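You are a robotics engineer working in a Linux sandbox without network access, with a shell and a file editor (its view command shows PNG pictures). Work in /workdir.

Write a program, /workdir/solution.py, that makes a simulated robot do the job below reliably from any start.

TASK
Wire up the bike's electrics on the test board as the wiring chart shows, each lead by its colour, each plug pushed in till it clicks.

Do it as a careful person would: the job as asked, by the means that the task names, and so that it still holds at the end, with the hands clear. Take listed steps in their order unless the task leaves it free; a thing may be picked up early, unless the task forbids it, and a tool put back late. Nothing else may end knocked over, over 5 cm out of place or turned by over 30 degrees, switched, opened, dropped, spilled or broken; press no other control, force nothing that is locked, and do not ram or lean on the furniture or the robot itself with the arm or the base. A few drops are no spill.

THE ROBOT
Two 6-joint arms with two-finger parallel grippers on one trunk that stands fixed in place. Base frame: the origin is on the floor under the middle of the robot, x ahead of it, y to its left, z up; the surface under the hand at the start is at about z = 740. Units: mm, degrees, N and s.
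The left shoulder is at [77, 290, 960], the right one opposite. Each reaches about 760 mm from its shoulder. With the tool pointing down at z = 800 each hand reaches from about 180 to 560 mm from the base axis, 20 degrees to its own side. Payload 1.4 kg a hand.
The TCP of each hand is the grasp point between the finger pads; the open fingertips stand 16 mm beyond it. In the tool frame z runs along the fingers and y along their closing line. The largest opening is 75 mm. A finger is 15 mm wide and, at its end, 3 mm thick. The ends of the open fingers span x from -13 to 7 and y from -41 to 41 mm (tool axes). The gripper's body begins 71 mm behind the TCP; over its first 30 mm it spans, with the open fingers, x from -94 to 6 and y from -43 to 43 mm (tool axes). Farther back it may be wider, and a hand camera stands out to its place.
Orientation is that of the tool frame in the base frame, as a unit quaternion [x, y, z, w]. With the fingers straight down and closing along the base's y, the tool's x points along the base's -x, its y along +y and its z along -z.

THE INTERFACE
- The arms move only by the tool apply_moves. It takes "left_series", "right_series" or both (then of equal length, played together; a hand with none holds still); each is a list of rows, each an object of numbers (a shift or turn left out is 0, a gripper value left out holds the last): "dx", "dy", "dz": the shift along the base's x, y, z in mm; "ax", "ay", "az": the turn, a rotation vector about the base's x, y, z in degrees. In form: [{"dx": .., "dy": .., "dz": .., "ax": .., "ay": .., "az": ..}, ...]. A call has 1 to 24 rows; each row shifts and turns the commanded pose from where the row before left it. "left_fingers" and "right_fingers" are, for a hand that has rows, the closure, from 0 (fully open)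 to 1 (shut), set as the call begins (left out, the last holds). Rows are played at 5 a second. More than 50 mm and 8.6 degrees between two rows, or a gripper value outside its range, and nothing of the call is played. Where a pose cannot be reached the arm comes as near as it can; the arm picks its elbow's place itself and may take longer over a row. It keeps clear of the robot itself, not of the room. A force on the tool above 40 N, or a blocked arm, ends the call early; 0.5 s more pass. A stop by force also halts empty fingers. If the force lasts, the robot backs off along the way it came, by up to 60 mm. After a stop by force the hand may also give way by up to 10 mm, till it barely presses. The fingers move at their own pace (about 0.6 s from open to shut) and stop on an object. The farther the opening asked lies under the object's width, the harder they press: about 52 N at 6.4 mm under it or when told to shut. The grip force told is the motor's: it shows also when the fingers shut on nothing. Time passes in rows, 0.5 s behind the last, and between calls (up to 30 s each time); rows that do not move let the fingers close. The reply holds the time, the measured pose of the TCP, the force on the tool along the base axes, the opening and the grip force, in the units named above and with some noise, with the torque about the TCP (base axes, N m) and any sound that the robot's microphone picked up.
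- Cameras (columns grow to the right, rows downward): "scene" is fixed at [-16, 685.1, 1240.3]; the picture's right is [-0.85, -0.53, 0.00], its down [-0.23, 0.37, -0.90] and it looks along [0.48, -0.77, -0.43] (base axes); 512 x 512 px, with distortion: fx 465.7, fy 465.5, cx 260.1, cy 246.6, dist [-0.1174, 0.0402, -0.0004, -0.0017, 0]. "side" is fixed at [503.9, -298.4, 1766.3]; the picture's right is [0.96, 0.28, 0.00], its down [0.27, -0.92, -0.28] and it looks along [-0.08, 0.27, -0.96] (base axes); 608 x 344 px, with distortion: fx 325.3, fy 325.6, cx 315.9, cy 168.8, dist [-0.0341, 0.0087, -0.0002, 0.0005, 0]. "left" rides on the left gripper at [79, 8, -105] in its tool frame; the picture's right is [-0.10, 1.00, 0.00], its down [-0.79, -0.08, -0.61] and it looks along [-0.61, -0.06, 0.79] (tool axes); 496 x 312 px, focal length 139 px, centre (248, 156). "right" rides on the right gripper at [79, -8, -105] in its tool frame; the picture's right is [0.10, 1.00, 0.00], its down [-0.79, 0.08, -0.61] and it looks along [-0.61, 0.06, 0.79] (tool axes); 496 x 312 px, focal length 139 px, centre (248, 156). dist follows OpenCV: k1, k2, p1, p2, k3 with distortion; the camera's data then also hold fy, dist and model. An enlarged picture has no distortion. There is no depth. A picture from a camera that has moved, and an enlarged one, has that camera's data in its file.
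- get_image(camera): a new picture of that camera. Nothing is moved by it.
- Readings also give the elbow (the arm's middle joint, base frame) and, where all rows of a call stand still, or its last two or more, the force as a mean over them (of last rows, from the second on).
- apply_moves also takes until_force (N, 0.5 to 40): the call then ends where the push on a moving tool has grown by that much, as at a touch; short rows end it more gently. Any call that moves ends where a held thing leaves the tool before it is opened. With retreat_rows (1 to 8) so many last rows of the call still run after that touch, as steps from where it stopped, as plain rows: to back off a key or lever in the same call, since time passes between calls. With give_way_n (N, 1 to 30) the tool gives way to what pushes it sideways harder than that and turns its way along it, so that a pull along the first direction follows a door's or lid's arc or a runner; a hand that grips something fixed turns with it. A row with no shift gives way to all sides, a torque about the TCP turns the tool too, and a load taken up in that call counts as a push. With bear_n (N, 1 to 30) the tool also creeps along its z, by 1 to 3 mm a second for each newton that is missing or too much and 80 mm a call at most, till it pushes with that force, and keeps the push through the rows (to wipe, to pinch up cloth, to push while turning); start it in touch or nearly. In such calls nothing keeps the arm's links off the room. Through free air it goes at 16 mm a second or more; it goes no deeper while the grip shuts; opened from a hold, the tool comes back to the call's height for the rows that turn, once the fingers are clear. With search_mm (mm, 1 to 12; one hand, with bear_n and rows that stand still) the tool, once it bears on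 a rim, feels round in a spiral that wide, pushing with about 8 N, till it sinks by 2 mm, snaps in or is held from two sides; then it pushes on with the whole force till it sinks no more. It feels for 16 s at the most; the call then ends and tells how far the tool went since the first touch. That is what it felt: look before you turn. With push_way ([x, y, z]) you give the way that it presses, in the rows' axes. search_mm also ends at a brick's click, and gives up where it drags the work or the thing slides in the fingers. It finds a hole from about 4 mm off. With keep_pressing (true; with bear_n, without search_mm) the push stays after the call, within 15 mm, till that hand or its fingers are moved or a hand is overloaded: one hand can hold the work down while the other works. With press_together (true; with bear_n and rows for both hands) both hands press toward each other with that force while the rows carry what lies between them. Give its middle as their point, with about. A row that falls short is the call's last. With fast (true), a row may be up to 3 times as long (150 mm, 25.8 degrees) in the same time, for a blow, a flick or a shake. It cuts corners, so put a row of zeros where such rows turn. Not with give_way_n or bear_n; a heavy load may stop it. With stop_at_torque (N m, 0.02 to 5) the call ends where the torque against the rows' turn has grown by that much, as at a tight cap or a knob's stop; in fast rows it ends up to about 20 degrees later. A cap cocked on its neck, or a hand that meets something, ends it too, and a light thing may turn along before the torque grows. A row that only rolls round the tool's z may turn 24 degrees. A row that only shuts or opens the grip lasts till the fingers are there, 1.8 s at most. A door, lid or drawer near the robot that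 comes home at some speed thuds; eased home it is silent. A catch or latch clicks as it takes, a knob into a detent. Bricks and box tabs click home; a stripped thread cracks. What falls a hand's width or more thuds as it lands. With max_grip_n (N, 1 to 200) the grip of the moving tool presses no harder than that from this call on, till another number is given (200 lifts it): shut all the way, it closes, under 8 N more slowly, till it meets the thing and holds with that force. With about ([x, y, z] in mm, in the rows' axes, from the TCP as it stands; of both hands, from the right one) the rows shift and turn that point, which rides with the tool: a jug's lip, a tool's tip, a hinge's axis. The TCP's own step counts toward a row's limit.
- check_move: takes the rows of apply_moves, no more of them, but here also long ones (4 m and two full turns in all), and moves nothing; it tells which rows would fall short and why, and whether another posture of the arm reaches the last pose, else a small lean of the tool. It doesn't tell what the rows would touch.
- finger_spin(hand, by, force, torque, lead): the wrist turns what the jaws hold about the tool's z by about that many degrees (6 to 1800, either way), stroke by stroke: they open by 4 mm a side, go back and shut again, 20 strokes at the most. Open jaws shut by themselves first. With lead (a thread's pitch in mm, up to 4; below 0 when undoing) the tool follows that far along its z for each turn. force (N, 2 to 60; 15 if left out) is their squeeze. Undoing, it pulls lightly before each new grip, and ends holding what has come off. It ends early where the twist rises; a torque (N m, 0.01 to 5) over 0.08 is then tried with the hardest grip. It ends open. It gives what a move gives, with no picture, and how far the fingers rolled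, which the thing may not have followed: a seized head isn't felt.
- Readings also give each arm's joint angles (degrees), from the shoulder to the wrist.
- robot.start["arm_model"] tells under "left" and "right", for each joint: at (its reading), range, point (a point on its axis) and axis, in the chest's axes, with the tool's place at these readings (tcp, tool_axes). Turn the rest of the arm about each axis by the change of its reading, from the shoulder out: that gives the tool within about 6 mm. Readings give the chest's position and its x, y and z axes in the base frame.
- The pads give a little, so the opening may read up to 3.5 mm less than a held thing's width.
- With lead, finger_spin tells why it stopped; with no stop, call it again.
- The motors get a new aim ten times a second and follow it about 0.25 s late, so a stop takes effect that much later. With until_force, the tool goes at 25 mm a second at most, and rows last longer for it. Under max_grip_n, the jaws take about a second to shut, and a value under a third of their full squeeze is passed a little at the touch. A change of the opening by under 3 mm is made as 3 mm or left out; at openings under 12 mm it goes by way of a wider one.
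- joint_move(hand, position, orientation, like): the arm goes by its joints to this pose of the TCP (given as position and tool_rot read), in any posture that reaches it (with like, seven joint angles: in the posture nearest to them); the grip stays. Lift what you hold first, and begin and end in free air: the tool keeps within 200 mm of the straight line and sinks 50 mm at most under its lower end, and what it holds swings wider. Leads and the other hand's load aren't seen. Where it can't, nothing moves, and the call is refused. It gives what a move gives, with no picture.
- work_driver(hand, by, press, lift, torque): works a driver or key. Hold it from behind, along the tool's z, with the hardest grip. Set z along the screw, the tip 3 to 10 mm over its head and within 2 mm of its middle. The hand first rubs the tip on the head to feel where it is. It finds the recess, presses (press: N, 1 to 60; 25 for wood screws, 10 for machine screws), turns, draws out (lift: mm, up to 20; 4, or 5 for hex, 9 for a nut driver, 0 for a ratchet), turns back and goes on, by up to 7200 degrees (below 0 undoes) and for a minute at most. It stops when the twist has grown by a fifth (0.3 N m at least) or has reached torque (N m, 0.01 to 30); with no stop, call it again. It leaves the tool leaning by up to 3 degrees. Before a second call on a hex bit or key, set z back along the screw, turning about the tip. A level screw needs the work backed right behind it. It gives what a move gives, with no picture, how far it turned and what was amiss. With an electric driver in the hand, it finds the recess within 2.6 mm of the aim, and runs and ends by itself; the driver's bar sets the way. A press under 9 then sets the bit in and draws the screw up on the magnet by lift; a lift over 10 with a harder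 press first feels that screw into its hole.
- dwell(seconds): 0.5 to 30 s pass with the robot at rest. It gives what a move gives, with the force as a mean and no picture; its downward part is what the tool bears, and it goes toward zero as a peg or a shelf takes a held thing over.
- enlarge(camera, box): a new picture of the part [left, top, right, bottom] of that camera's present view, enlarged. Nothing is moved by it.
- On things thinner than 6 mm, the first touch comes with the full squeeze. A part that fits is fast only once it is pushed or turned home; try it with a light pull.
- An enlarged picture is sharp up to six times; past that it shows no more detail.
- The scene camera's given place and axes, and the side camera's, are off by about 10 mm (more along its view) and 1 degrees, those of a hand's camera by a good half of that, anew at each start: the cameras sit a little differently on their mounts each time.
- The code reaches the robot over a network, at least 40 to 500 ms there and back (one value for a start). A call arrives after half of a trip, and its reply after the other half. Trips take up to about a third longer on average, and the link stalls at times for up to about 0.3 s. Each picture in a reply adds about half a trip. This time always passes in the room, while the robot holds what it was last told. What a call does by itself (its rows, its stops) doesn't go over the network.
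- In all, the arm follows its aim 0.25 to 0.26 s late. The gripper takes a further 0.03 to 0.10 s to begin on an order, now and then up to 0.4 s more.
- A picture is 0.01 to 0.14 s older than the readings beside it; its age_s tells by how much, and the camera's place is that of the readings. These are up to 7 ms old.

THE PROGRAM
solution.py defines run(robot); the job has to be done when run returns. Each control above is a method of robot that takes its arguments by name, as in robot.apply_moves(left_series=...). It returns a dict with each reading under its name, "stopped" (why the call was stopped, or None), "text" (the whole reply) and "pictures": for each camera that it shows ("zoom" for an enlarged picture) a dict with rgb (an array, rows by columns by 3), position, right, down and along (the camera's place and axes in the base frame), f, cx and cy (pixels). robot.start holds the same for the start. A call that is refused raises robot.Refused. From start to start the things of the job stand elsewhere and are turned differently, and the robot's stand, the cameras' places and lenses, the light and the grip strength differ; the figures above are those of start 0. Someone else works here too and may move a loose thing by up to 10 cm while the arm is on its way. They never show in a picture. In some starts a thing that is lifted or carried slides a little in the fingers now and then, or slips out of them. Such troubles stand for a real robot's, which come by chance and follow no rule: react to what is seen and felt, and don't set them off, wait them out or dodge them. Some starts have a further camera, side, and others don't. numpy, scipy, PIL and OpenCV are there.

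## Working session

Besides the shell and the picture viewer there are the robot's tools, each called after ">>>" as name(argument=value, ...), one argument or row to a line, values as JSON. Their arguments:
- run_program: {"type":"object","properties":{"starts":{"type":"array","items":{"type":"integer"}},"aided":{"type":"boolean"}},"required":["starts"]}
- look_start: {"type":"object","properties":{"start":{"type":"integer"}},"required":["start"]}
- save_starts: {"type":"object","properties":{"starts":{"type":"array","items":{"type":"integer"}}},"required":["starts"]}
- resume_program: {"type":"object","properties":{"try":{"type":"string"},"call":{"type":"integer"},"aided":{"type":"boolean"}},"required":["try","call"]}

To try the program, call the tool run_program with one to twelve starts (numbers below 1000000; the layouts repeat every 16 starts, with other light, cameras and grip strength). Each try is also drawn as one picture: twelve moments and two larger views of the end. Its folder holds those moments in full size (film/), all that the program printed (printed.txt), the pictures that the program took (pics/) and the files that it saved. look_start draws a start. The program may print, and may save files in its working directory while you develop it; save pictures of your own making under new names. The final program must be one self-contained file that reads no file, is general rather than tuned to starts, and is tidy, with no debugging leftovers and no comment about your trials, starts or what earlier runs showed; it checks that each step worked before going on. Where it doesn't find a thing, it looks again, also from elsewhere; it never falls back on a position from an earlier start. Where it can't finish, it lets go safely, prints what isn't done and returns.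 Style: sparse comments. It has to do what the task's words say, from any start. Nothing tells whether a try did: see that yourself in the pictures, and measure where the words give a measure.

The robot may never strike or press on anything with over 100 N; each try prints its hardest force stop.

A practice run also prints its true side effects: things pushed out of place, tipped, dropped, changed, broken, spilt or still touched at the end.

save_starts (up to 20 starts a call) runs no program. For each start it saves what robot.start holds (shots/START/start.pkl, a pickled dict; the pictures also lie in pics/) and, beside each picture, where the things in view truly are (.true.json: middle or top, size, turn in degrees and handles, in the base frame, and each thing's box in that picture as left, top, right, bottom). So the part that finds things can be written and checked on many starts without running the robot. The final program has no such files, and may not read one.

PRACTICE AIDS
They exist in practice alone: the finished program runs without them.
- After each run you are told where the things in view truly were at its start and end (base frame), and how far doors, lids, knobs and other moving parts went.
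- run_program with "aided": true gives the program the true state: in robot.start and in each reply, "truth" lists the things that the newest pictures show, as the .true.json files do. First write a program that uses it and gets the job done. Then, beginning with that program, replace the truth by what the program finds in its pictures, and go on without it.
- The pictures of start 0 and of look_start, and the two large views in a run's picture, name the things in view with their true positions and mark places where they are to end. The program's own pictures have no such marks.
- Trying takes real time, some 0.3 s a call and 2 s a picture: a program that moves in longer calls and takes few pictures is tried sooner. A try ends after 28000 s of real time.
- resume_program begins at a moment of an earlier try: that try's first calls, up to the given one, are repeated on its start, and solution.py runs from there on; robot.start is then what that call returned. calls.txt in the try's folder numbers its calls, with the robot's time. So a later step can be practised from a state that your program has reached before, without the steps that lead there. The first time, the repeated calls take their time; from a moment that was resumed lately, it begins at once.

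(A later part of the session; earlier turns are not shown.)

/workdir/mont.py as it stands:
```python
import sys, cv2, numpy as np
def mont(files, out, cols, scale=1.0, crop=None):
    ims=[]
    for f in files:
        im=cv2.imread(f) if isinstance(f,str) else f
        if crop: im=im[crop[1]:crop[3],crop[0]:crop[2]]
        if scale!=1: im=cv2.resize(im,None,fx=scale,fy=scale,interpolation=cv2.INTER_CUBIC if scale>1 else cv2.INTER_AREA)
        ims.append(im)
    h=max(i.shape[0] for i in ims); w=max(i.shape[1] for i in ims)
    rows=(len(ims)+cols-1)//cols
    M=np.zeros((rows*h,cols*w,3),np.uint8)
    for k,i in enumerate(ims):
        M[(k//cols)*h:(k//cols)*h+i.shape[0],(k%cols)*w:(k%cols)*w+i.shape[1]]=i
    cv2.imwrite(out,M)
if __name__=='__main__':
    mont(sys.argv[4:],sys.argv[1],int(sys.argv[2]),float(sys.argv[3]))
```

```bash
cd /workdir && cat src/40_arm.py
```

```text
class Arm:
    """One arm, moved in terms of where its tool truly is."""
    STIFFNESS = np.array([80, 80, 80, 15, 10, 10.])
    THICKNESS = 66.

    def __init__(self, rig, hand):
        self.rig, self.hand, self.side = rig, hand, SIDE[hand]
        self.geometry = Geometry(rig.reading, hand)
        self.chain = self.geometry.chain
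        self.aim = self.read

    @property
    def read(self):
        return read_pose(self.rig.reading, self.hand)

    @property
    def q(self):
        return np.radians(self.rig.reading[self.hand + '_joint angles'])[Chain.JOINTS]

    @property
    def tool(self):
        return self.geometry.true_tool(self.read, self.q)

    @property
    def opening(self):
        return self.rig.reading[self.hand + '_grip_width']

    def reaches(self, *targets):
        for target in targets:
            true, miss = self.chain.solve(self.geometry.flange(target))
            q = true - self.geometry.joint_errors(true, self.geometry.errors)
            slack = min((q - self.chain.range[:, 0]).min(), (self.chain.range[:, 1] - q).min())
            if miss > 1 or slack < .1 or self.chain.joints(true)[0][2:, 1].min() < self.rig.wall + self.THICKNESS:
                return False
            # The hand camera has to stay in front of the robot's stand.
            x, y, z = apply(self.chain.forward(q), self.geometry.mount[:3, 3])
            if x < (203 if abs(y) < 420 and z < 1010 else 165):
                return False
        return True

    def within_reach(self, target):
        """The pose itself, or one nearer to the place in front of the shoulder."""
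        inward = ([365, self.chain.point[0, 1], target[2, 3]] - target[:3, 3]) / 16
        return next((near for near in (shifted(target, k * inward) for k in range(17)) if self.reaches(near)), target)

    def bearing(self, place):
        return heading(place - self.chain.point[0])

    def aloft(self, load, place, swerve=0.):
        """The pose that hangs a load from a place: the higher that is, the more level the fingers."""
        rise = np.clip((place[2] - BENCH - 50) / 410, 0, 1)
        hand = tool([0, 0, 0], (self.bearing(place) + swerve) * min(3 * rise, 1), load.tilt + (88 - load.tilt) * rise)
        return shifted(hand, place - hand[:3, :3] @ load.hook)

    def look(self, box):
        picture = self.rig.robot.enlarge(camera=self.hand, box=[int(b) for b in box])['pictures']['zoom']
        return View(picture, self.geometry, self.rig.reading)

    def look_at(self, points, margin):
        """An enlarged picture that holds the points with a margin in millimetres."""
        local = apply(inverse(self.tool @ self.geometry.seat()), np.reshape(points, (-1, 3)))
        depth = np.maximum(local[:, 2:], 20)
        pixels = local[:, :2] / depth * FOCAL + [WIDTH / 2, HEIGHT / 2]
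        low, high = (pixels - margin * FOCAL / depth).min(0), (pixels + margin * FOCAL / depth).max(0)
        size = np.array([WIDTH, HEIGHT]) * np.clip(((high - low) / [WIDTH, HEIGHT]).max(), .17, 1)
        corner = np.clip((low + high - size) / 2, 0, [WIDTH, HEIGHT] - size)
        return self.look(np.r_[corner, corner + size].round())

    def move(self, *targets, **options):
        self.rig.play({self: [self.geometry.reading_at(t) for t in targets]}, **options)

    def travel(self, target, **options):
        """Goes there over plugs and cords."""
        ends = [self.tool, target] if distance(self.tool, target) > 30 else []
        self.move(*[shifted(end, UP * (BENCH + 80 - end[2, 3])) for end in ends if end[2, 3] < BENCH + 80], target, **options)
        # A stop leaves the robot with an aim that it doesn't tell; in free air that shows.
        gap = difference(self.aim, self.read)
        if np.linalg.norm(gap[:3]) > 8 or np.linalg.norm(gap[3:]) > 1.8:
            note('resync', gap=gap)
            self.aim = self.read
            self.move(target, **options)

    def sweep(self, targets):
        """Passes through the poses, gathering and losing speed over one swing of a hanging lead."""
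        path = [self.aim] + [self.geometry.reading_at(t) for t in targets]
        gaps = np.array([difference(b, a) for a, b in zip(path, path[1:])])
        ends = np.r_[0, np.cumsum(np.maximum(np.linalg.norm(gaps[:, :3], axis=1) / 46, np.linalg.norm(gaps[:, 3:], axis=1) / 8) + 1e-6)]
        count = int(max(min(1.5 * ends[-1] + 7, 24), ends[-1] + 7.5, 13))
        speed = np.minimum(np.minimum(np.arange(count), np.arange(count)[::-1]) + .5, 6.3)
        places = np.interp(np.cumsum(speed) / speed.sum() * ends[-1], ends, np.arange(len(ends)))
        legs = np.minimum(places.astype(int), len(gaps) - 1)
        self.rig.play({self: [displaced(path[k], gaps[k] * (t - k)) for k, t in zip(legs, places)]}, pace=49, still=0)

    def glide(self, target, **options):
        """A short step from free air that keeps what has been learnt about sag and friction."""
        self.rig.play({self: [displaced(self.aim, difference(self.geometry.reading_at(target), self.read))]}, **options)

    def settle(self, target, within=1., tries=2):
        for _ in range(tries):
            gap = difference(target, self.tool)
            if np.linalg.norm(gap[:3]) < within and np.linalg.norm(gap[3:]) < 1.5 * within:
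                break
            self.glide(target)

    def alight(self, target):
        """Comes down softly on the bench, which may stop the arm."""
        with contextlib.suppress(Trouble):
            self.glide(target, pace=4, still=2)

    def grip(self, opening):
        for _ in range(2):
            if not self.rig.send({self: [np.zeros(6)] * 4}, **{self.hand + '_fingers': 1 - opening / 75}):
                break

    def push(self, start, point, direction, loads):
        """Presses a point of the tool along a direction, in spite of the soft wrist. Tells if it clicked.

        A load is a force, a step ahead, a step up, and a pitch and a yaw about the point.
        """
        pivot, left, path = apply(start, point), np.cross(UP, direction), []
        for force, ahead, up, pitch, yaw in loads:
            axes = rot(np.radians(pitch * left + yaw * UP))
            base = pose(pivot + axes @ (start[:3, 3] - pivot) + ahead * direction + up * UP, axes @ start[:3, :3])
            q, _ = self.chain.solve(base, self.q)
            points, axes, now = self.chain.joints(q)
            torque = np.cross(axes, apply(now, point) - points) @ direction * force / 1000
            path.append(self.chain.forward(q + torque / self.STIFFNESS) @ inverse(now) @ base)
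        self.rig.send({self: rows_through([self.aim] + path, 49) + [np.zeros(6)] * (1 + (len(path) < 20))})
        return 'snap' in self.rig.heard and 'pop' not in self.rig.heard


def rows_through(path, pace):
    rows = []
    for start, end in zip(path, path[1:]):
        gap = difference(end, start)
        count = int(max(np.linalg.norm(gap[:3]) / pace, np.linalg.norm(gap[3:]) / 8.3)) + 1
        rows += [gap / count] * count
    return rows


class Rig:
    """The robot's two arms and its latest reading."""

    def __init__(self, robot):
        self.robot, self.reading = robot, robot.start
        self.arms = [Arm(self, hand) for hand in HANDS]
        self.wall, self.heard, self.popped = -np.inf, '', False

    def send(self, steps, **options):
        """Plays rows. Returns why they were cut short, if they were."""
        self.heard = ''
        for first in range(0, max(len(rows) for rows in steps.values()), 24):
            part = {arm: rows[first:first + 24] for arm, rows in steps.items()}
            series = {arm.hand + '_series': [dict(zip(('dx', 'dy', 'dz', 'ax', 'ay', 'az'), map(float, row))) for row in rows]
                      for arm, rows in part.items()}
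            try:
                self.reading = self.robot.apply_moves(**series, **options)
            except self.robot.Refused as refusal:
                raise Trouble(str(refusal))
            self.heard += str(self.reading.get('heard'))
            self.popped |= 'pop' in self.heard
            hitch = self.reading['stopped'] or next((key for key in self.reading if 'out of reach' in key), None)
            for arm, rows in part.items():
                for row in rows:
                    arm.aim = displaced(arm.aim, row)
                if hitch:
                    arm.aim = arm.read
            if hitch:
                return hitch
        return None

    def play(self, paths, pace=40., still=1, opening=None):
        """Leads the arms through the poses, given as readings."""
        steps = {arm: rows_through([arm.aim] + path, pace) for arm, path in paths.items()}
        total = max(len(rows) for rows in steps.values()) + still
        fingers = {} if opening is None else {arm.hand + '_fingers': 1 - opening / 75 for arm in paths}
        hitch = self.send({arm: rows + [np.zeros(6)] * (total - len(rows)) for arm, rows in steps.items()}, **fingers)
        for arm in paths:
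            if np.linalg.norm(difference(arm.aim, arm.read)[:3]) > 40:
                arm.aim, hitch = arm.read, f'the {arm.hand} arm did not follow'
        if hitch:
            raise Trouble(hitch)

    def mirrored(self, x, y, z, tilt):
        self.play({arm: [arm.geometry.reading_at(tool([x, arm.side * y, z], 0, tilt))] for arm in self.arms}, opening=75)
```

```bash
cd /workdir && cat src/60_hand.py
```

```text
TILT, BITE, OPENING, HOVER = 35., -8.5, 25., 45.
SOCKET_BOX = [168, 85, 328, 186]
# Points of the fingers' front edges, the gripper's body and its camera (tool frame).
GRIPPER = np.array([[x, side * y, z] for side in (-1, 1) for x, y, z in
                    ((6, 16, 16), (-7, 16, 16), (-25, 20, -2), (-50, 28, -27), (-94, 43, -71), (6, 43, -71), (-94, 45, -110), (95, 25, -110))])
# What hangs from the fingers: the point of the tool that it hangs from, its length down to the pin, and the tool's tilt when low.
Load = collections.namedtuple('Load', 'hook length tilt')


def over(thing, height=0., bite=BITE, tilt=TILT):
    """The tool's pose with its toes beside a plug or cord on the bench."""
    hand = tool([0, 0, 0], heading(thing[:3, 0]), tilt)
    return shifted(hand, np.r_[apply(thing, [bite, 0, 0])[:2], BENCH + height] - hand[:3, :3] @ TOE)


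def rocking(peak, first, last, yaw):
    """Loads for a firm push that rocks a plug from one pitch to another, so that it cannot stay cocked."""
    t = np.linspace(0, 1, 13)
    firm, rest = np.c_[np.full(13, peak), first + (last - first) * t, yaw * np.sin(3 * np.pi * t)], [2, 0, 0]
    force, pitch, yaw = np.r_[np.linspace(rest, firm[0], 5)[2:-1], firm, np.linspace(firm[-1], rest, 8)[1:]].T
    extra = np.maximum(force - 10, 0)
    return np.c_[force, 1 + .28 * extra, .1 * extra, pitch, yaw]


PROBE = [(force, .4 * force + min(force, 2.5), 0, -.12 * force, 0) for force in (1, 2, 4, 6, 8, 10)]
PUSHES = [rocking(24, 1, -4.5, .8), rocking(26, 3, -7, 2.5), rocking(28, -7, 3, -2.5)]
LYING = pose([0, 0, BENCH + BODY[2]], np.eye(3))
HELD = inverse(over(LYING)) @ LYING
WHOLE_LEAD = Load(apply(HELD, TAIL - [7, 0, 0]), CORD + 38, TILT)


class Hands(Station):
    """Takes plugs and cords up, lays them down and plugs them in."""

    def __init__(self, robot):
        super().__init__(robot)
        self.filled = set()
        self.held = None

    def clear(self, hand):
        x, y, z = apply(inverse(self.world.frame()) @ hand, GRIPPER).T
        return not (((x > -12) & (z < 18)) | ((x > -4) & (z < 58)) | ((x > 22) & (z < 200)) | (y < 15 - SOCKETS[-1] / 2 - WALL_GAP)).any()

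    def can_take(self, arm, thing, **grasp):
        return self.clear(over(thing, **grasp)) and arm.reaches(over(thing, **grasp), over(thing, HOVER + 25, **grasp))

    def facing(self, hole, gap, held):
        """The tool's pose with the held plug's pin that far in front of a hole."""
        tip = pose(hole - gap * way(self.world.facing), turn('z', self.world.facing))
        return tip @ pose(-PIN_TIP, np.eye(3)) @ inverse(held)

    def serves(self, arm, socket):
        hole = self.world.sockets()[socket]
        return arm.reaches(self.facing(hole, -35, HELD), shifted(self.facing(hole, 60, HELD), 35 * UP))

    def recognise(self, arm, colour, plug):
        """Looks closely at a plug from above it."""
        view = arm.look_at(plug[:3, 3], 32)
        seen, share = settle_on(view, colour, plug, 7.)
        if share < .7:
            others = [(p.pose, p.score) for p in find_plugs(view, self.world, [colour]) if distance(p.pose, plug) < 40]
            seen, share = max(others + [(seen, share)], key=lambda pair: pair[1])
        note('close', colour=colour, plug=seen, share=share, moved=difference(seen, plug), crowding=crowding(view, colour, seen))
        if share < .45:
            raise Trouble(f'no {colour} plug there')
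        return Plug(colour, seen, share, crowding(view, colour, seen))

    def hover(self, arm, plug):
        for _ in range(3):
            arm.travel(over(plug.pose, HOVER), opening=OPENING, still=2)
            before, plug = plug, self.recognise(arm, plug.colour, plug.pose)
            change = difference(plug.pose, before.pose)
            if not self.can_take(arm, plug.pose):
                break
            if np.linalg.norm(change[:2]) < 15 and abs(change[5]) < 15:
                return plug
        raise Trouble(f'the {plug.colour} plug lies otherwise than expected')

    def touch_down(self, arm, plug):
        """Sets the toes on the bench beside a plug. Returns its pose and whether it lies well for a grip."""
        colour, guess = plug.colour, plug.pose
        arm.move(over(guess, 18), pace=15)
        for _ in range(3):
            arm.settle(over(guess, 18), 1.5)
            arm.alight(over(guess, -5))
            toe = apply(arm.tool, TOE)[2]
            view = arm.look_at(apply(arm.tool, HELD[:3, 3]), 22)
            seen, share = fit_plug([view], colour, guess, lying(toe, 3.), 5.)
            if share < .7:
                fits = [fit_plug([view], colour, guess @ nudge([0, 0, dip / 5, 0, dip, 0]), lying(toe, 8.), 5.) for dip in (10, 20)]
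                seen, share = max(fits + [(seen, share + .05)], key=lambda fit: fit[1])
            if share < .5 and plug.score > .7:
                seen, share = shifted(guess, UP * min(toe - BENCH, 1)), .5
            pitch, rise = np.degrees(seen[2, 0]) + .8, seen[2, 3] - BODY[2] - .5 - toe
            flat = abs(pitch) < 3 and abs(rise) < 2 and share > .6
            if flat:
                seen, share = fit_plug([view], colour, seen, lying(toe, .15), 3.)
            off = (over(seen)[:3, 3] - arm.tool[:3, 3]) @ guess[:3, :3]
            note('touch', colour=colour, toe=toe - BENCH, pitch=pitch, rise=rise, share=share, off=off, plug=seen)
            if share < .4 or toe > BENCH + 6.5 or rise < -5.5:
                break
            if flat and abs(toe - BENCH) < 3.2:
                self.world.touches.append((arm.geometry, arm.read, arm.q))
            if -4 < off[0] < 3.5 and abs(off[1]) < 4.5:
                return seen, -16 < pitch < 8 and -4.5 < rise < 5.5
            guess = seen
            self.rig.play({arm: [shifted(arm.aim, 23 * UP)]}, pace=12)
        raise Trouble(f'the fingers did not get down beside the {colour} plug')

    def pick(self, arm, plug, tolerance):
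        """Takes a plug. Tells whether that hold will do for plugging in."""
        plug = self.hover(arm, plug)
        if plug.crowding > tolerance:
            raise Trouble(f'something lies on or beside the {plug.colour} plug')
        seen, firm = self.touch_down(arm, plug)
        height = arm.tool[2, 3]
        arm.grip(0)
        firm &= arm.tool[2, 3] < height + 3
        note('shut', opening=arm.opening)
        if not 10.5 < arm.opening < 13.6:
            raise Trouble(f'the fingers did not close on the {plug.colour} plug alone')
        held = inverse(arm.tool) @ seen
        self.held = pose(held[:3, 3] * [1, 0, 1], turn('y', np.degrees(np.arctan2(-held[2, 0], held[0, 0]))))
        arm.move(shifted(arm.tool, 30 * UP - 10 * seen[:3, 0]), pace=15, still=0)
        self.still_holds(arm)
        return firm

    def pinch(self, arm, colour, cord, tilt):
        """Takes a cord where it lies on the bench."""
        arm.travel(over(cord, HOVER, 0, tilt), opening=OPENING - 3, still=2)
        view = arm.look_at(cord[:3, 3], 32)
        across = np.arange(-14, 14.1, .5)
        line = showing(view, colour, cord, patch((-4, 0, 4), across, 0)).reshape(3, -1).mean(0)
        line = ndimage.uniform_filter1d(line, 7) * (1 - (across / 30) ** 2)
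        note('cord', colour=colour, cord=cord, best=line.max(), shift=across[line.argmax()])
        if line.max() < .4:
            raise Trouble(f'no {colour} cord there')
        cord = cord @ pose([0, across[line.argmax()], 0], np.eye(3))
        arm.move(over(cord, 16, 0, tilt), pace=15)
        arm.settle(over(cord, 16, 0, tilt), 1.5)
        arm.alight(over(cord, -5, 0, tilt))
        arm.grip(0)
        note('shut', opening=arm.opening)
        if arm.opening > 5:
            raise Trouble(f'the fingers did not close on the {colour} cord alone')
        arm.move(shifted(arm.tool, 25 * UP), pace=12, still=0)

    def still_holds(self, arm):
        if not 10.5 < arm.opening < 13.6:
            self.held = None
            raise Trouble('the plug slipped from the fingers')

    def let_go(self, arm):
        back = -unit(arm.tool[:3, 2] * [1, 1, 0] + 1e-6)
        self.held = None
        arm.grip(max(OPENING, arm.opening + 8))
        arm.move(shifted(arm.tool, 20 * UP + 4 * back), shifted(arm.tool, 50 * UP + 10 * back), pace=15, still=0)

    def lay_down(self, arm, spot):
        target = spot @ inverse(self.held)
        target = shifted(target, UP * max(0, BENCH - apply(target, TOE)[2]))
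        arm.travel(shifted(target, 35 * UP - 25 * spot[:3, 0]), pace=25, still=0)
        arm.move(shifted(target, 8 * UP), pace=12)
        arm.alight(shifted(target, -2 * UP))
        self.let_go(arm)

    def landing(self, arm, load, spot):
        """The way that lays a hanging plug on a spot, pin toward the board, and its cord behind it; None if there is none."""
        foot, back = apply(spot, PIN_TIP + [8, 0, -BODY[2]]), -way(self.world.facing)

        def stations(*steps):
            return [arm.aloft(load, foot + far * back + (load.length + high) * UP) for far, high in steps]

        descent = stations((-12, 55), (0, 0))
        if arm.reaches(*descent):
            for run in min(load.length - 12, 170) * np.array([1, .88, .76, .64]):
                far = run + (20 if load.length - run < 15 else 10)
                drag = stations((.55 * far, -.45 * run), (far, -run))
                if arm.reaches(*drag[::-1]):
                    return descent + drag
        return None

    def hoist(self, arm, load, foot, spot):
        """Lifts a load clear of all other cords, straight above its foot, and lands it on a spot."""
        start, path = apply(arm.tool, load.hook), self.landing(arm, load, spot)
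        if path is None:
            raise Trouble('the place for the lead is out of reach')
        top = np.array([np.clip(foot[0], 340, self.world.board[0] - 60), foot[1], BENCH + load.length + 55])
        arm.sweep([arm.within_reach(arm.aloft(load, start + k * (top - start))) for k in (.3, .55, .8, 1)])
        note('hoisted', opening=arm.opening, hook=apply(arm.tool, load.hook), hand=arm.hand)
        if self.held is not None:
            self.still_holds(arm)
        arm.sweep(path[:1])
        note('hanging', opening=arm.opening, hook=apply(arm.tool, load.hook), hand=arm.hand)
        arm.sweep(path[1:])
        note('landed', opening=arm.opening, spot=spot, hand=arm.hand)
        if self.held is not None:
            self.still_holds(arm)

    def sight(self, arm, socket):
        """Brings the held plug before a socket and returns where that is."""
        hole = self.world.sockets()[socket]
        arm.travel(shifted(self.facing(hole, 60, self.held), 25 * UP), pace=25, still=0)
        arm.move(self.facing(hole, 30, self.held), pace=15)
        self.still_holds(arm)
        arm.settle(self.facing(hole, 28, self.held), tries=1)
        view = arm.look(SOCKET_BOX)
        self.world.sight(view, 6, self.filled)
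        self.world.fit()
        note('sight', socket=socket, holes=list(view.holes), shift=self.world.locate(view, socket) - hole, held=self.held)
        return self.world.locate(view, socket)

    def plug_in(self, arm, socket):
        """Feels the held plug into a socket and pushes it home. Tells if it clicked."""
        hole, held = self.sight(arm, socket), self.held
        pin, ahead = apply(held, PIN_TIP), way(self.world.facing)

        def depth():
            return (apply(arm.tool, pin) - hole) @ ahead

        hits = 0
        for number, (left, up) in enumerate(((0, 0), (0, 2), (0, -2), (2, 0), (-2, 0), (0, 4))):
            aim = hole + left * way(self.world.facing + 90) + up * UP
            arm.move(self.facing(aim, 12, held), pace=10)
            arm.settle(self.facing(aim, 11, held))
            trace = []
            for gap in (7.5, 4.5, 1.5, -1.5):
                arm.glide(self.facing(aim, gap, held))
                trace.append((apply(arm.tool, pin) - hole) @ self.world.frame()[:3, :3])
            clicked = arm.push(arm.aim, pin, ahead, PROBE)
            trace.append((apply(arm.tool, pin) - hole) @ self.world.frame()[:3, :3])
            probe, start = depth(), arm.read
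            entered = probe > (2.3 if number == 0 else .5)
            for loads in PUSHES:
                if entered and not clicked:
                    clicked = arm.push(start, pin, ahead, loads)
                    trace.append((apply(arm.tool, pin) - hole) @ self.world.frame()[:3, :3])
                    entered = max(probe, depth() + 1) > 4
            note('try', socket=socket, aim=(left, up), trace=trace, clicked=clicked, stopped=self.rig.reading['stopped'])
            if clicked:
                self.filled.add(socket)
                self.let_go(arm)
                return True
            self.still_holds(arm)
            hits += entered
            if probe < -3 or hits == 2:
                break
        arm.move(self.facing(hole, 25, held), pace=10)
        return False
```

```bash
cd /workdir && cat src/70_job.py; cat dev/log.py
```

```text
BENCH_BOX = [100, 0, 396, 186]
LANE = 100.
MOVES = 50


class Bench(Hands):
    """Keeps track of the loose plugs, the cords and the free room."""

    def __init__(self, robot):
        super().__init__(robot)
        self.chart, self.loose, self.looked = None, [], None
        self.map = {name: np.zeros(MAP_POINTS.shape[:2], np.float32) for name in COLOURS + ['mat']}

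    def sockets_of(self, colour):
        return [i for i, name in enumerate(self.chart) if name == colour]

    def open_sockets(self, colour):
        return [i for i in self.sockets_of(colour) if i not in self.filled]

    def open_colours(self):
        return [colour for colour in COLOURS if self.open_sockets(colour)]

    def plugs_of(self, colour, sure=.4):
        plugs = sorted([p for p in self.loose if p.colour == colour and p.score > sure], key=lambda p: -p.score)
        return plugs[:len(self.open_sockets(colour))]

    def seated(self, colour):
        return [self.world.sockets()[i] for i in self.sockets_of(colour) if i in self.filled]

    def side_arm(self, y):
        working = [arm for arm in self.arms if arm not in self.parked]
        return working[0] if len(working) == 1 and working[0].side * y > -70 else self.arms[int(y < 0)]

    def scan(self, y, back=150., height=190., arm=None):
        """Looks down on the bench and renews what is known of that part."""
        ends = self.world.sockets()[[-1, 0], 1]
        y = np.clip(y, ends[0] + 50, ends[1] + 20)
        arm = arm or self.side_arm(y)
        self.use(arm)
        arm.travel(arm.within_reach(tool([self.world.board[0] - back, y, BENCH + height], 0, 5)), opening=75)
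        view, board = arm.look(BENCH_BOX), inverse(self.world.frame())
        maps, seen = bench_map(view, self.world, 2.)
        seen &= np.abs(MAP_POINTS[..., 1] - apply(board, view.camera[:3, 3])[1]) < 260
        for name, layer in maps.items():
            self.map[name][seen] = layer[seen]
        covered = cv2.erode(seen.astype(np.uint8), disc(14))

        def in_view(plug):
            return on_map(covered, apply(board, plug.pose[:3, 3])) > 0

        found = find_plugs(view, self.world, self.open_colours())
        kept = [plug for plug in self.loose if not in_view(plug)]
        self.loose = kept + [plug for plug in found if in_view(plug) or all(distance(plug.pose, old.pose) > 25 for old in kept)]
        self.looked = view.camera[1, 3]
        note('scan', found=[(p.colour, p.pose, p.score, p.crowding) for p in found])

    def search(self, colour):
        """The loose plugs of a lead, freshly seen; looks from more and more places till they are found."""
        known = [plug.pose[1, 3] for plug in self.plugs_of(colour, .3)] or self.world.sockets()[self.sockets_of(colour), 1]
        near = np.mean(known)
        looks = [(near, 150, 190), (near + 60, 220, 170), (near - 60, 100, 160)]
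        looks += [(y, back, 190) for back in (130, 240) for y in self.world.sockets()[[1, 5, 8, 12], 1]]
        for number, look in enumerate(looks):
            self.scan(*look)
            plugs = self.plugs_of(colour, .6 if number < 2 else .4)
            if len(plugs) == len(self.open_sockets(colour)) or (plugs and number):
                break
        return plugs

    def free_spot(self, colour, y, suits, lanes=(), angles=(0,)):
        """The best bare place near y, out of the given lanes, for a plug of a lead that is lifted. Returns its cost too."""
        frame = self.world.frame()
        bare = (cv2.GaussianBlur(self.map['mat'], (0, 0), .8) > .5) | (cv2.dilate(self.map[colour], disc(4)) > .5)
        room = ndimage.minimum_filter1d(cv2.distanceTransform(bare.astype(np.uint8), cv2.DIST_L2, 3), 35, axis=0)[::12, ::4]
        depth, places = -MAP_POINTS[::12, ::4, 0], apply(frame, MAP_POINTS[::12, ::4] + BODY[2] * UP)
        cost = np.abs(places[..., 1] - y) + .8 * np.abs(depth - LANE) + 9 * np.maximum(36 - room, 0) + 20 * np.maximum(20 - room, 0)
        cost += 1e4 * ((depth < 78) | (places[..., 0] < 365)) + sum(15 * np.maximum(60 - np.abs(places[..., 1] - lane), 0) for lane in lanes)
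        for angle in angles:
            left = cost.copy()
            for _ in range(60):
                i, j = np.unravel_index(left.argmin(), left.shape)
                spot = pose(places[i, j], turn('z', self.world.facing + angle))
                if left[i, j] < 1e4 and suits(spot):
                    return left[i, j], spot
                left[max(i - 1, 0):i + 2, max(j - 3, 0):j + 4] = np.inf
        return np.inf, None

    def check(self):
        """Looks along the board; a socket whose hole shows is empty."""
        self.rig.popped = False
        groups = np.array_split(np.arange(len(SOCKETS)), 4)
        for group in groups[::self.side_arm(0).side]:
            holes = self.world.sockets()[group]
            arm = self.side_arm(holes[:, 1].mean())
            self.use(arm)
            arm.travel(arm.within_reach(tool([self.world.board[0] - 120, holes[:, 1].mean(), BENCH + 130], 0, 45)), opening=75)
            view = arm.look_at(holes, 25)
            spots = find_holes(view, HOLE_RADIUS * view.scale(holes.mean(0)) * np.array([.8, 1]))
            for socket, hole in zip(group, holes):
                if len(spots) and np.linalg.norm(spots - view.project(hole), axis=1).min() < 4 * view.scale(hole):
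                    note('empty', socket=socket)
                    self.filled.discard(socket)


class Wiring(Bench):
    """Decides which plug goes where next, and keeps at it till the board matches the chart."""

    def __init__(self, robot):
        super().__init__(robot)
        self.served, self.current, self.shunned = {}, None, []
        self.setbacks = collections.Counter()

    def next_colour(self):
        """The lead whose cord will bury the fewest loose plugs; one that was begun goes first, a troublesome one waits."""
        def cost(colour):
            a, b = self.world.sockets()[self.sockets_of(colour)]
            depth = 35 + .43 * np.sqrt(CORD ** 2 - (a - b) @ (a - b))
            t = np.linspace(-1, 1, 41)[:, None]
            cord = (a + b) / 2 + t * (a - b) / 2 - depth * np.sqrt(1 - np.abs(t) ** 1.5) * way(self.world.facing)
            risk = 0
            for other in set(self.open_colours()) - {colour}:
                near = [np.exp(-(np.linalg.norm((cord - p.pose[:3, 3])[:, :2], axis=1).min() / 35) ** 2) for p in self.plugs_of(other)]
                risk += sum(near) + 2 * min(near, default=0)
            return risk + 8 * len(self.open_sockets(colour)) - 8 * (colour == self.current) + 20 * (self.setbacks[colour] // 5)
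        return min(self.open_colours(), key=cost)

    def lands(self, arm, load, spot, takers):
        return any(self.can_take(taker, spot) for taker in takers) and self.landing(arm, load, spot) is not None

    def plan(self, arm, colour):
        """For a lead that is lifted whole: the socket for the held plug, None if the other arm must go on, and the spot for the other."""
        ys = self.world.sockets()[:, 1]
        wishes = [(first, ys[first] + np.clip(ys[second] - ys[first], -100, 100), self.served[second])
                  for first, second in itertools.permutations(self.sockets_of(colour)) if arm in self.served[first]]
        wishes = wishes or [(None, -70. * arm.side, [other for other in self.arms if other is not arm])]
        middle = np.mean([y for _, y, _ in wishes])
        if abs(middle - self.looked) > 130:
            self.scan(middle, arm=arm)
        plans = []
        for first, y, takers in wishes:
            lanes = [] if first is None else [ys[first]]
            cost, spot = self.free_spot(colour, y, lambda spot: all(abs(spot[1, 3] - lane) < 220 for lane in lanes)
                                        and self.lands(arm, WHOLE_LEAD, spot, takers), lanes)
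            plans.append((cost, first, spot))
        cost, first, spot = min(plans, key=lambda plan: plan[0])
        note('plan', colour=colour, hand=arm.hand, socket=first, spot=spot, cost=cost)
        if spot is None:
            raise Trouble(f'there is no room for the {colour} lead')
        return first, spot

    def put_down(self, arm, colour):
        """Lays the held plug on a bare place near by."""
        ahead = way(self.world.facing)
        gap = (self.world.frame()[:3, 3] - apply(arm.tool @ self.held, PIN_TIP)) @ ahead
        if gap < 15:
            arm.move(shifted(arm.tool, (gap - 25) * ahead), pace=8)
        partners = self.seated(colour) + [plug.pose[:3, 3] for plug in self.plugs_of(colour)]

        def suits(spot):
            hand = spot @ inverse(self.held)
            return (all(np.linalg.norm(spot[:3, 3] - partner) < 250 for partner in partners)
                    and self.clear(hand) and arm.reaches(hand, shifted(hand, 75 * UP)))

        _, spot = self.free_spot(colour, arm.tool[1, 3] + 20 * arm.side, suits, [p[1] for p in partners], (0, -35 * arm.side))
        note('put', colour=colour, spot=spot)
        if spot is None:
            raise Trouble(f'there is no room to lay the {colour} plug down')
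        self.lay_down(arm, spot)
        self.loose.append(Plug(colour, spot, .5))

    def cord_grips(self, colour, plugs):
        """Places where the cord can be pinched, best first, each with the length from there to its loose pin."""
        frame, grips = self.world.frame(), []
        starts = [(inverse(frame) @ plug.pose @ pose(TAIL, turn('z', 180)), 1) for plug in plugs]
        starts = starts or [(pose(apply(inverse(frame), hole) - [35, 0, 0], turn('z', 180)), -1) for hole in self.seated(colour)]
        cords = np.max([self.map[name] for name in COLOURS], 0)
        beside = patch(np.arange(-12, 13, 2), np.r_[-16:-5:2, 6:17:2], 0)
        for start, sense in starts:
            for k, cord in enumerate(follow_cord(self.map[colour], start[:3, 3], heading(start[:3, 0])), 1):
                length = 46 + (6 * k if sense > 0 else CORD - 6 * k)
                clutter = on_map(cords, apply(cord, beside)).mean() + .3 * (1 - on_map(self.map['mat'], apply(cord, beside)).mean())
                if 85 < length < 310 and on_map(self.map[colour], cord[:3, 3]) > .3:
                    grips.append((8 * clutter + abs(length - 105) / 100, frame @ cord, length))
        return [grip[1:] for grip in sorted(grips, key=lambda grip: grip[0])]

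    def tug(self, colour, plugs):
        """Lifts a plug that cannot be gripped by its cord, and lands it in the open."""
        seated, sockets = self.seated(colour), self.open_sockets(colour)
        takers = self.served[sockets[0]] if seated else self.arms
        self.shunned = []
        for cord, length in self.cord_grips(colour, plugs)[:40:2]:
            arms = sorted(self.arms, key=lambda arm: -arm.side * cord[1, 3])
            senses = sorted([cord, cord @ nudge([0, 0, 0, 0, 0, 180])], key=lambda sense: -sense[0, 0])
            holds = (hold for hold in itertools.product(arms, senses, (20., 35.)) if self.can_take(*hold[:2], bite=0, tilt=hold[2]))
            arm, cord, tilt = next(holds, (None,) * 3)
            if arm is None:
                continue
            rest = CORD + 46 - length
            load = Load(TOE, min(length, rest - 120) if seated else length, 10.)

            def suits(spot):
                return self.lands(arm, load, spot, takers) and all(
                    np.linalg.norm(apply(hand, TOE) - hole) < rest for hole in seated for hand in self.landing(arm, load, spot))

            y = (cord[1, 3] + self.world.sockets()[sockets[0], 1]) / 2 if seated else cord[1, 3]
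            _, spot = self.free_spot(colour, y, suits, [hole[1] for hole in seated])
            if spot is not None:
                note('tug', colour=colour, hand=arm.hand, cord=cord, length=length, tilt=tilt, spot=spot)
                self.use(arm)
                self.pinch(arm, colour, cord, tilt)
                self.hoist(arm, load, cord[:3, 3], spot)
                self.let_go(arm)
                self.loose.append(Plug(colour, spot, .5))
                return
        raise Trouble(f'the {colour} lead cannot be got at')

    def advance(self, colour):
        """One move toward having this lead plugged in."""
        plugs, sockets = self.search(colour), self.open_sockets(colour)
        whole, tolerance = len(sockets) == 2, 1 + self.setbacks[colour] / 2
        options = [(plug, arm) for plug in plugs for arm in (self.arms if whole else self.served[sockets[0]])
                   if plug.crowding < tolerance + 1.5 and all(distance(plug.pose, old) > 12 for old in self.shunned)
                   and self.can_take(arm, plug.pose)]
        if not options or FORCE_TUG(self, colour):
            return self.tug(colour, plugs)

        def cost(plug, arm):
            served = sum(arm in self.served[socket] for socket in sockets)
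            return (3, .5, 0)[served] + plug.crowding - plug.score - plug.pose[0, 0] - arm.side * plug.pose[1, 3] / 300

        plug, arm = min(options, key=lambda option: cost(*option))
        self.use(arm)
        socket, spot = self.plan(arm, colour) if whole else (sockets[0], None)
        note('take', colour=colour, hand=arm.hand, plug=plug.pose, socket=socket)
        self.shunned.append(plug.pose)
        firm = self.pick(arm, plug, tolerance)
        self.shunned, self.loose = [], [other for other in self.loose if other.colour != colour]
        if whole:
            foot = next((other for other in plugs if other is not plug), plug)
            self.hoist(arm, WHOLE_LEAD, apply(foot.pose, PIN_TIP / 2), spot)
            self.loose.append(Plug(colour, spot, .5))
        if socket is None:
            self.put_down(arm, colour)
        elif not firm or not self.plug_in(arm, socket):
            raise Trouble(f'the {colour} plug did not go in')

    def recover(self, colour):
        """Lays down what is held and frees the hands."""
        for arm in self.arms:
            if arm not in self.parked:
                with contextlib.suppress(Trouble):
                    if self.held is not None:
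                        self.still_holds(arm)
                        self.put_down(arm, colour)
                with contextlib.suppress(Trouble):
                    if arm.tool[2, 3] < BENCH + 55:
                        self.let_go(arm)
                    elif arm.opening < 20:
                        arm.grip(OPENING)
        self.held = None

    def work(self):
        self.chart = self.survey()
        for socket, hole in enumerate(self.world.sockets()):
            arms = sorted(self.arms, key=lambda arm: -arm.side * hole[1])
            self.served[socket] = [arm for arm in arms if self.serves(arm, socket)] or arms[:1]
        for y in self.world.sockets()[[11, 7, 2], 1]:
            self.scan(y)
        for _ in range(MOVES):
            try:
                if self.rig.popped or not self.open_colours():
                    self.check()
                    if not self.open_colours():
                        break
                self.current = self.next_colour()
                self.advance(self.current)
            except Trouble as trouble:
                note('trouble', colour=self.current, text=str(trouble))
                self.setbacks[self.current] += 1
                self.recover(self.current)


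def run(robot):
    job = Wiring(robot)
    try:
        job.work()
    except Trouble as trouble:
        print('Stopped:', trouble)
    for arm in job.arms:
        with contextlib.suppress(Trouble):
            if job.chart is not None:
                job.park(arm)
    if job.chart is None:
        print('Not done: no lead is plugged in.')
    elif job.open_colours():
        print('Not done:', ', '.join(job.open_colours()))
    else:
        print('All leads are plugged in.')


import pickle as _pickle, traceback as _traceback, time as _time
LOG = []
CAP = globals().get('CAP', 850)
HOOK = globals().get('HOOK', lambda kind, data: None)
FORCE_TUG = globals().get('FORCE_TUG', lambda job, colour: False)
class _End(BaseException): pass
def note(kind, **data):
    LOG.append(('note', kind, data))
    HOOK(kind, data)
class Logged:
    def __init__(self, robot):
        self.robot, self.start, self.Refused = robot, robot.start, robot.Refused
        self.n = 0
        LOG.append(('start', {}, self.strip(robot.start)))
    def strip(self, r):
        r = dict(r)
        r['pictures'] = {k: {a: b for a, b in p.items() if a != 'rgb'} for k, p in r.get('pictures', {}).items()}
        r['cpu'] = _time.process_time()
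        return r
    def __getattr__(self, name):
        def call(**kw):
            if self.n >= CAP: raise _End()
            try:
                r = getattr(self.robot, name)(**kw)
            except self.Refused as e:
                LOG.append((name, kw, {'refused': str(e)}))
                raise
            self.n += 1
            LOG.append((name, kw, self.strip(r)))
            return r
        return call
_run = run
def run(robot):
    global ROBOT
    ROBOT = Logged(robot)
    try:
        _run(ROBOT)
    except _End:
        print('capped')
    except Exception:
        print(_traceback.format_exc()[-900:])
    finally:
        _pickle.dump(LOG, open('log.pkl', 'wb'))
```

```bash
cd /workdir; cat brief.py; cat lib.py; cat t36.py; ls runs | tail -20
```

```text
"""python3 brief.py RUNPREFIX [starts]: one line of events per try"""
import sys,pickle,glob,numpy as np
def P(p): return '(%.0f,%.0f,%.0f)'%(p[0,3],p[1,3],np.degrees(np.arctan2(p[1,0],p[0,0])))
ds=sorted(glob.glob(f'runs/{sys.argv[1]}_start*'),key=lambda d:int(d.split('start')[1]))
for d in ds:
    if len(sys.argv)>2 and d.split('start')[1] not in sys.argv[2:]: continue
    L=pickle.load(open(d+'/log.pkl','rb')); n=k=0; o=[]
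    for e in L[1:]:
        if e[0]!='note':
            n+=1; r=e[2]; k+=len(r.get('pictures',{})); last=r
            if r.get('stopped'): o.append('STOP')
            h=str(r.get('heard') or '')
            for w in('pop','thud'):
                if w in h: o.append(w.upper())
            if 'leant' in r.get('text',''): o.append('LEANT')
            continue
        t,x=e[1:]
        if t=='take': o.append(f"| {n}p{k-1} {x['colour'][0]}{x['hand'][0].upper()}{x['socket']}")
        if t=='tug': o.append(f"| {n}p{k-1} TUG{x['colour'][0]}{x['length']}")
        if t=='try': o.append(('ok' if x['clicked'] else 'x')+str(len(x['trace'])-5)+'(%.0f)'%x['trace'][4][0])
        if t=='put': o.append('put')
        if t=='empty': o.append(f"EMPTY{x['socket']}")
        if t=='trouble': o.append(f"[{n} {x['text'][:46].replace('the ','')}]")
    print(d.split('start')[1],f"n={n} t={last.get('t',0):.0f} cpu={last.get('cpu',0):.0f}",' '.join(o)); print()
import glob as _g
exec(''.join(open(f).read() for f in sorted(_g.glob('/workdir/src/*.py'))))
import pickle,json
from mont import mont
np.set_printoptions(precision=2,suppress=True,linewidth=220)
def load_survey(s):
    L=pickle.load(open(f'/workdir/surv/{s}.pkl','rb')); st=L[0][2]
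    G={h:Geometry(st,h) for h in HANDS}; V=[]
    for k,h,r in L[1:]:
        if k=='move': last=r
        else:
            v=View(list(r['pictures'].values())[0],G[h],last); v.tag=k; v.h=h; V.append(v)
    return G,V
def calib_survey(s):
    G,V=load_survey(s); W=World([G[h] for h in HANDS]); ok=[]
    for v in V:
        if v.tag=='chart':
            v.tips=find_tips(v)
            if v.tips is not None: W.views.append(v)
    for h in HANDS:
        B=[v for v in V if v.tag=='board' and v.h==h]; ok.append(match_row(B)); W.views+=B
    W.fit()
    for v in V:
        if v.tag in('cal','tips','top'):
            v.update(); W.sight(v); W.fit()
    for v in V: v.update()
    return W,V,ok
def up(v): return np.ascontiguousarray(v[::-1,::-1,::-1])
def quick_survey(s):
    G,V=load_survey(s); W=World([G[h] for h in HANDS]); W.board,E=pickle.load(open(f'/workdir/surv/cal{s}.pkl','rb'))
    for g,e in zip(W.geometries,E): g.errors=e
    for v in V: v.update()
    for h in HANDS:
        wh=[]
        for v in V:
            if v.h==h and v.tag=='board':
                for side in(9,-9):
                    p=v.project(W.sockets()+[0,side,0]); wh+=list(sample(v.rgb,p[inside(p,5)]))
        G[h].white=np.median(wh,0)
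    return W,V
def truth(s):
    T={}
    for c in('scene','side','left','right'):
        for t in json.load(open(f'/workdir/shots/{s}/pics/000_{c}.true.json'))['things']:
            if 'plug' in t['name']: T[(t['name'].split()[0],*t['centre'])]=t['yaw']+90
    return T
def draw_plug(im,v,plug,k=1,col=(0,255,255)):
    pts,n,r=outline(v,plug); px,off=rim_distance(v,plug,pts,n,r)
    for p in px+n*off[:,None]: cv2.circle(im,tuple((p*k).astype(int)),0 if k<3 else 1,col,-1)
    a,b=v.project(apply(plug,[[12.5,0,0],[22.5,0,0]]))*k; cv2.line(im,tuple(a.astype(int)),tuple(b.astype(int)),(255,0,255),1)
class Replay:
    """feeds the logged replies back"""
    class Refused(Exception): pass
    class End(BaseException): pass
    def __init__(s,d,stop=None):
        s.d=d; s.log=pickle.load(open(d+'/log.pkl','rb')); s.calls=[e for e in s.log[1:] if e[0]!='note']
        s.files=[f for f in sorted(_g.glob(d+'/pics/*.png'),key=lambda f:int(f.split('/')[-1].split('_')[0])) if '/000_' not in f]; s.k=0; s.n=0; s.stop=stop
        s.start=s.log[0][2]
        for c,p in s.start['pictures'].items(): p['rgb']=cv2.imread(f'{d}/pics/000_{c}.png')[...,::-1].copy()
    def __getattr__(s,name):
        def call(**kw):
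            if s.n>=len(s.calls) or s.n==s.stop: raise Replay.End()
            nm,k,r=s.calls[s.n]
            if nm!=name: print('replay diverged at',s.n,nm,name); raise Replay.End()
            s.n+=1
            if 'refused' in r: raise Replay.Refused(r['refused'])
            r=dict(r); r['pictures']={c:dict(p) for c,p in r['pictures'].items()}
            for c,p in r['pictures'].items(): p['rgb']=cv2.imread(s.files[s.k])[...,::-1].copy(); s.k+=1
            return r
        return call
def note(*a,**k): pass
import lib,sys,time
from lib import *
lib.FORCE_TUG=lambda j,c: False
class Fake:
    class Refused(Exception): pass
    def __init__(s,st):
        s.start=st; s.r=dict(st); s.ch={h:Chain(st,h) for h in HANDS}; s.p={h:read_pose(st,h) for h in HANDS}; s.rows=0; s.calls=0; s.minwall=1e9
    def apply_moves(s,**kw):
        r={k:v for k,v in s.r.items() if 'out of' not in k}; r['stopped']=None; s.calls+=1
        for h in HANDS:
            rows=kw.get(h+'_series')
            if not rows: continue
            assert len(rows)<=24; s.rows+=len(rows)
            q=np.radians(r[h+'_joint angles'])[Chain.JOINTS]
            for row in rows:
                st=np.array([row[k] for k in('dx','dy','dz','ax','ay','az')]); assert np.linalg.norm(st[:3])<50 and np.linalg.norm(st[3:])<8.6
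                s.p[h]=displaced(s.p[h],st); q,m=s.ch[h].solve(s.p[h],q)
                s.minwall=min(s.minwall,s.ch[h].joints(q)[0][2:,1].min())
                if m>2: r[h+' hand out of reach']=1; print('   OUT',h,s.p[h][:3,3].round(),np.degrees(q).round()); s.p[h]=s.ch[h].forward(q); break
            r[h+'_position']=s.p[h][:3,3]; r[h+'_tool_rot']=Rotation.from_matrix(s.p[h][:3,:3]).as_quat(); r[h+'_joint angles']=np.insert(np.degrees(q),2,0)
            if h+'_fingers' in kw: r[h+'_grip_width']=max(75*(1-kw[h+'_fingers']),12)
        s.r=r; return r
out=[]
def nt(kind,**d):
    if kind=='plan': out.append(f"{d['colour'][0]}{d['hand'][0].upper()}{d['socket']}:{d['cost']:.0f}")
    if kind=='trouble': out.append('['+d['text']+']')
    if kind=='tug': out.append('tug%d'%d['length'])
lib.note=nt
for s in map(int,sys.argv[1:]):
    W,V=pickle.load(open(f'surv/w{s}.pkl','rb')); st=pickle.load(open(f'surv/{s}.pkl','rb'))[0][2]
    F=Fake(st); J=Wiring(F); J.world=W; out.clear(); t0=time.time()
    for a,g in zip(J.arms,W.geometries): a.geometry=g
    J.rig.wall=W.sockets()[-1,1]-85
    chart='white purple purple orange white red orange yellow red blue yellow green blue green'.split()
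    J.survey=lambda: chart; J.chart=chart
    for v in V:
        if v.tag=='top':
            maps,seen=bench_map(v,W,2.); seen&=np.abs(MAP_POINTS[...,1]-apply(inverse(W.frame()),v.camera[:3,3])[1])<300
            for n in maps: J.map[n][seen]=maps[n][seen]
            J.loose+=[p for p in find_plugs(v,W,COLOURS) if p.score>.55 and all(distance(p.pose,o.pose)>25 for o in J.loose)]
    def scan(y,back=150.,height=190.,arm=None):
        arm=arm or J.side_arm(y); J.use(arm); y=np.clip(y,W.sockets()[-1,1]+50,W.sockets()[0,1]+20)
        arm.travel(arm.within_reach(tool([W.board[0]-back,y,BENCH+height],0,5)),opening=75); J.looked=arm.tool[1,3]
        J.loose=[p._replace(score=.9) for p in J.loose]
    J.scan=scan
    def pick(arm,plug,tol):
        arm.travel(over(plug.pose,HOVER)); arm.move(over(plug.pose)); arm.grip(0); J.held=HELD; arm.move(shifted(arm.tool,30*UP))
        m=cv2.dilate(J.map[plug.colour],disc(4))>.5; J.map['mat'][m]=1; J.map[plug.colour][:]=0
        return True
    J.pick=pick
    def pinch(arm,colour,cord,tilt):
        arm.travel(over(cord,HOVER,0,tilt)); arm.move(over(cord,0,0,tilt)); arm.move(shifted(arm.tool,25*UP)); J.loose=[p for p in J.loose if p.colour!=colour or distance(p.pose,cord)>120]
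    J.pinch=pinch
    def plug_in(arm,k):
        h=W.sockets()[k]; arm.travel(shifted(J.facing(h,60,HELD),25*UP)); arm.move(J.facing(h,-10,HELD)); J.filled.add(k); J.let_go(arm); return True
    J.plug_in=plug_in; J.check=lambda:None
    J.work()
    print(s,' '.join(out)[:300],'open',J.open_colours(),'wall %.0f'%(F.minwall-J.rig.wall),'cpu %.0f'%(time.time()-t0))
028_start6
029_start6
030_start8
031_start9
032_start16
032_start17
032_start18
032_start19
032_start20
032_start21
032_start22
032_start23
032_start24
032_start25
033_start0
033_start1
033_start2
033_start3
033_start4
033_start6
```

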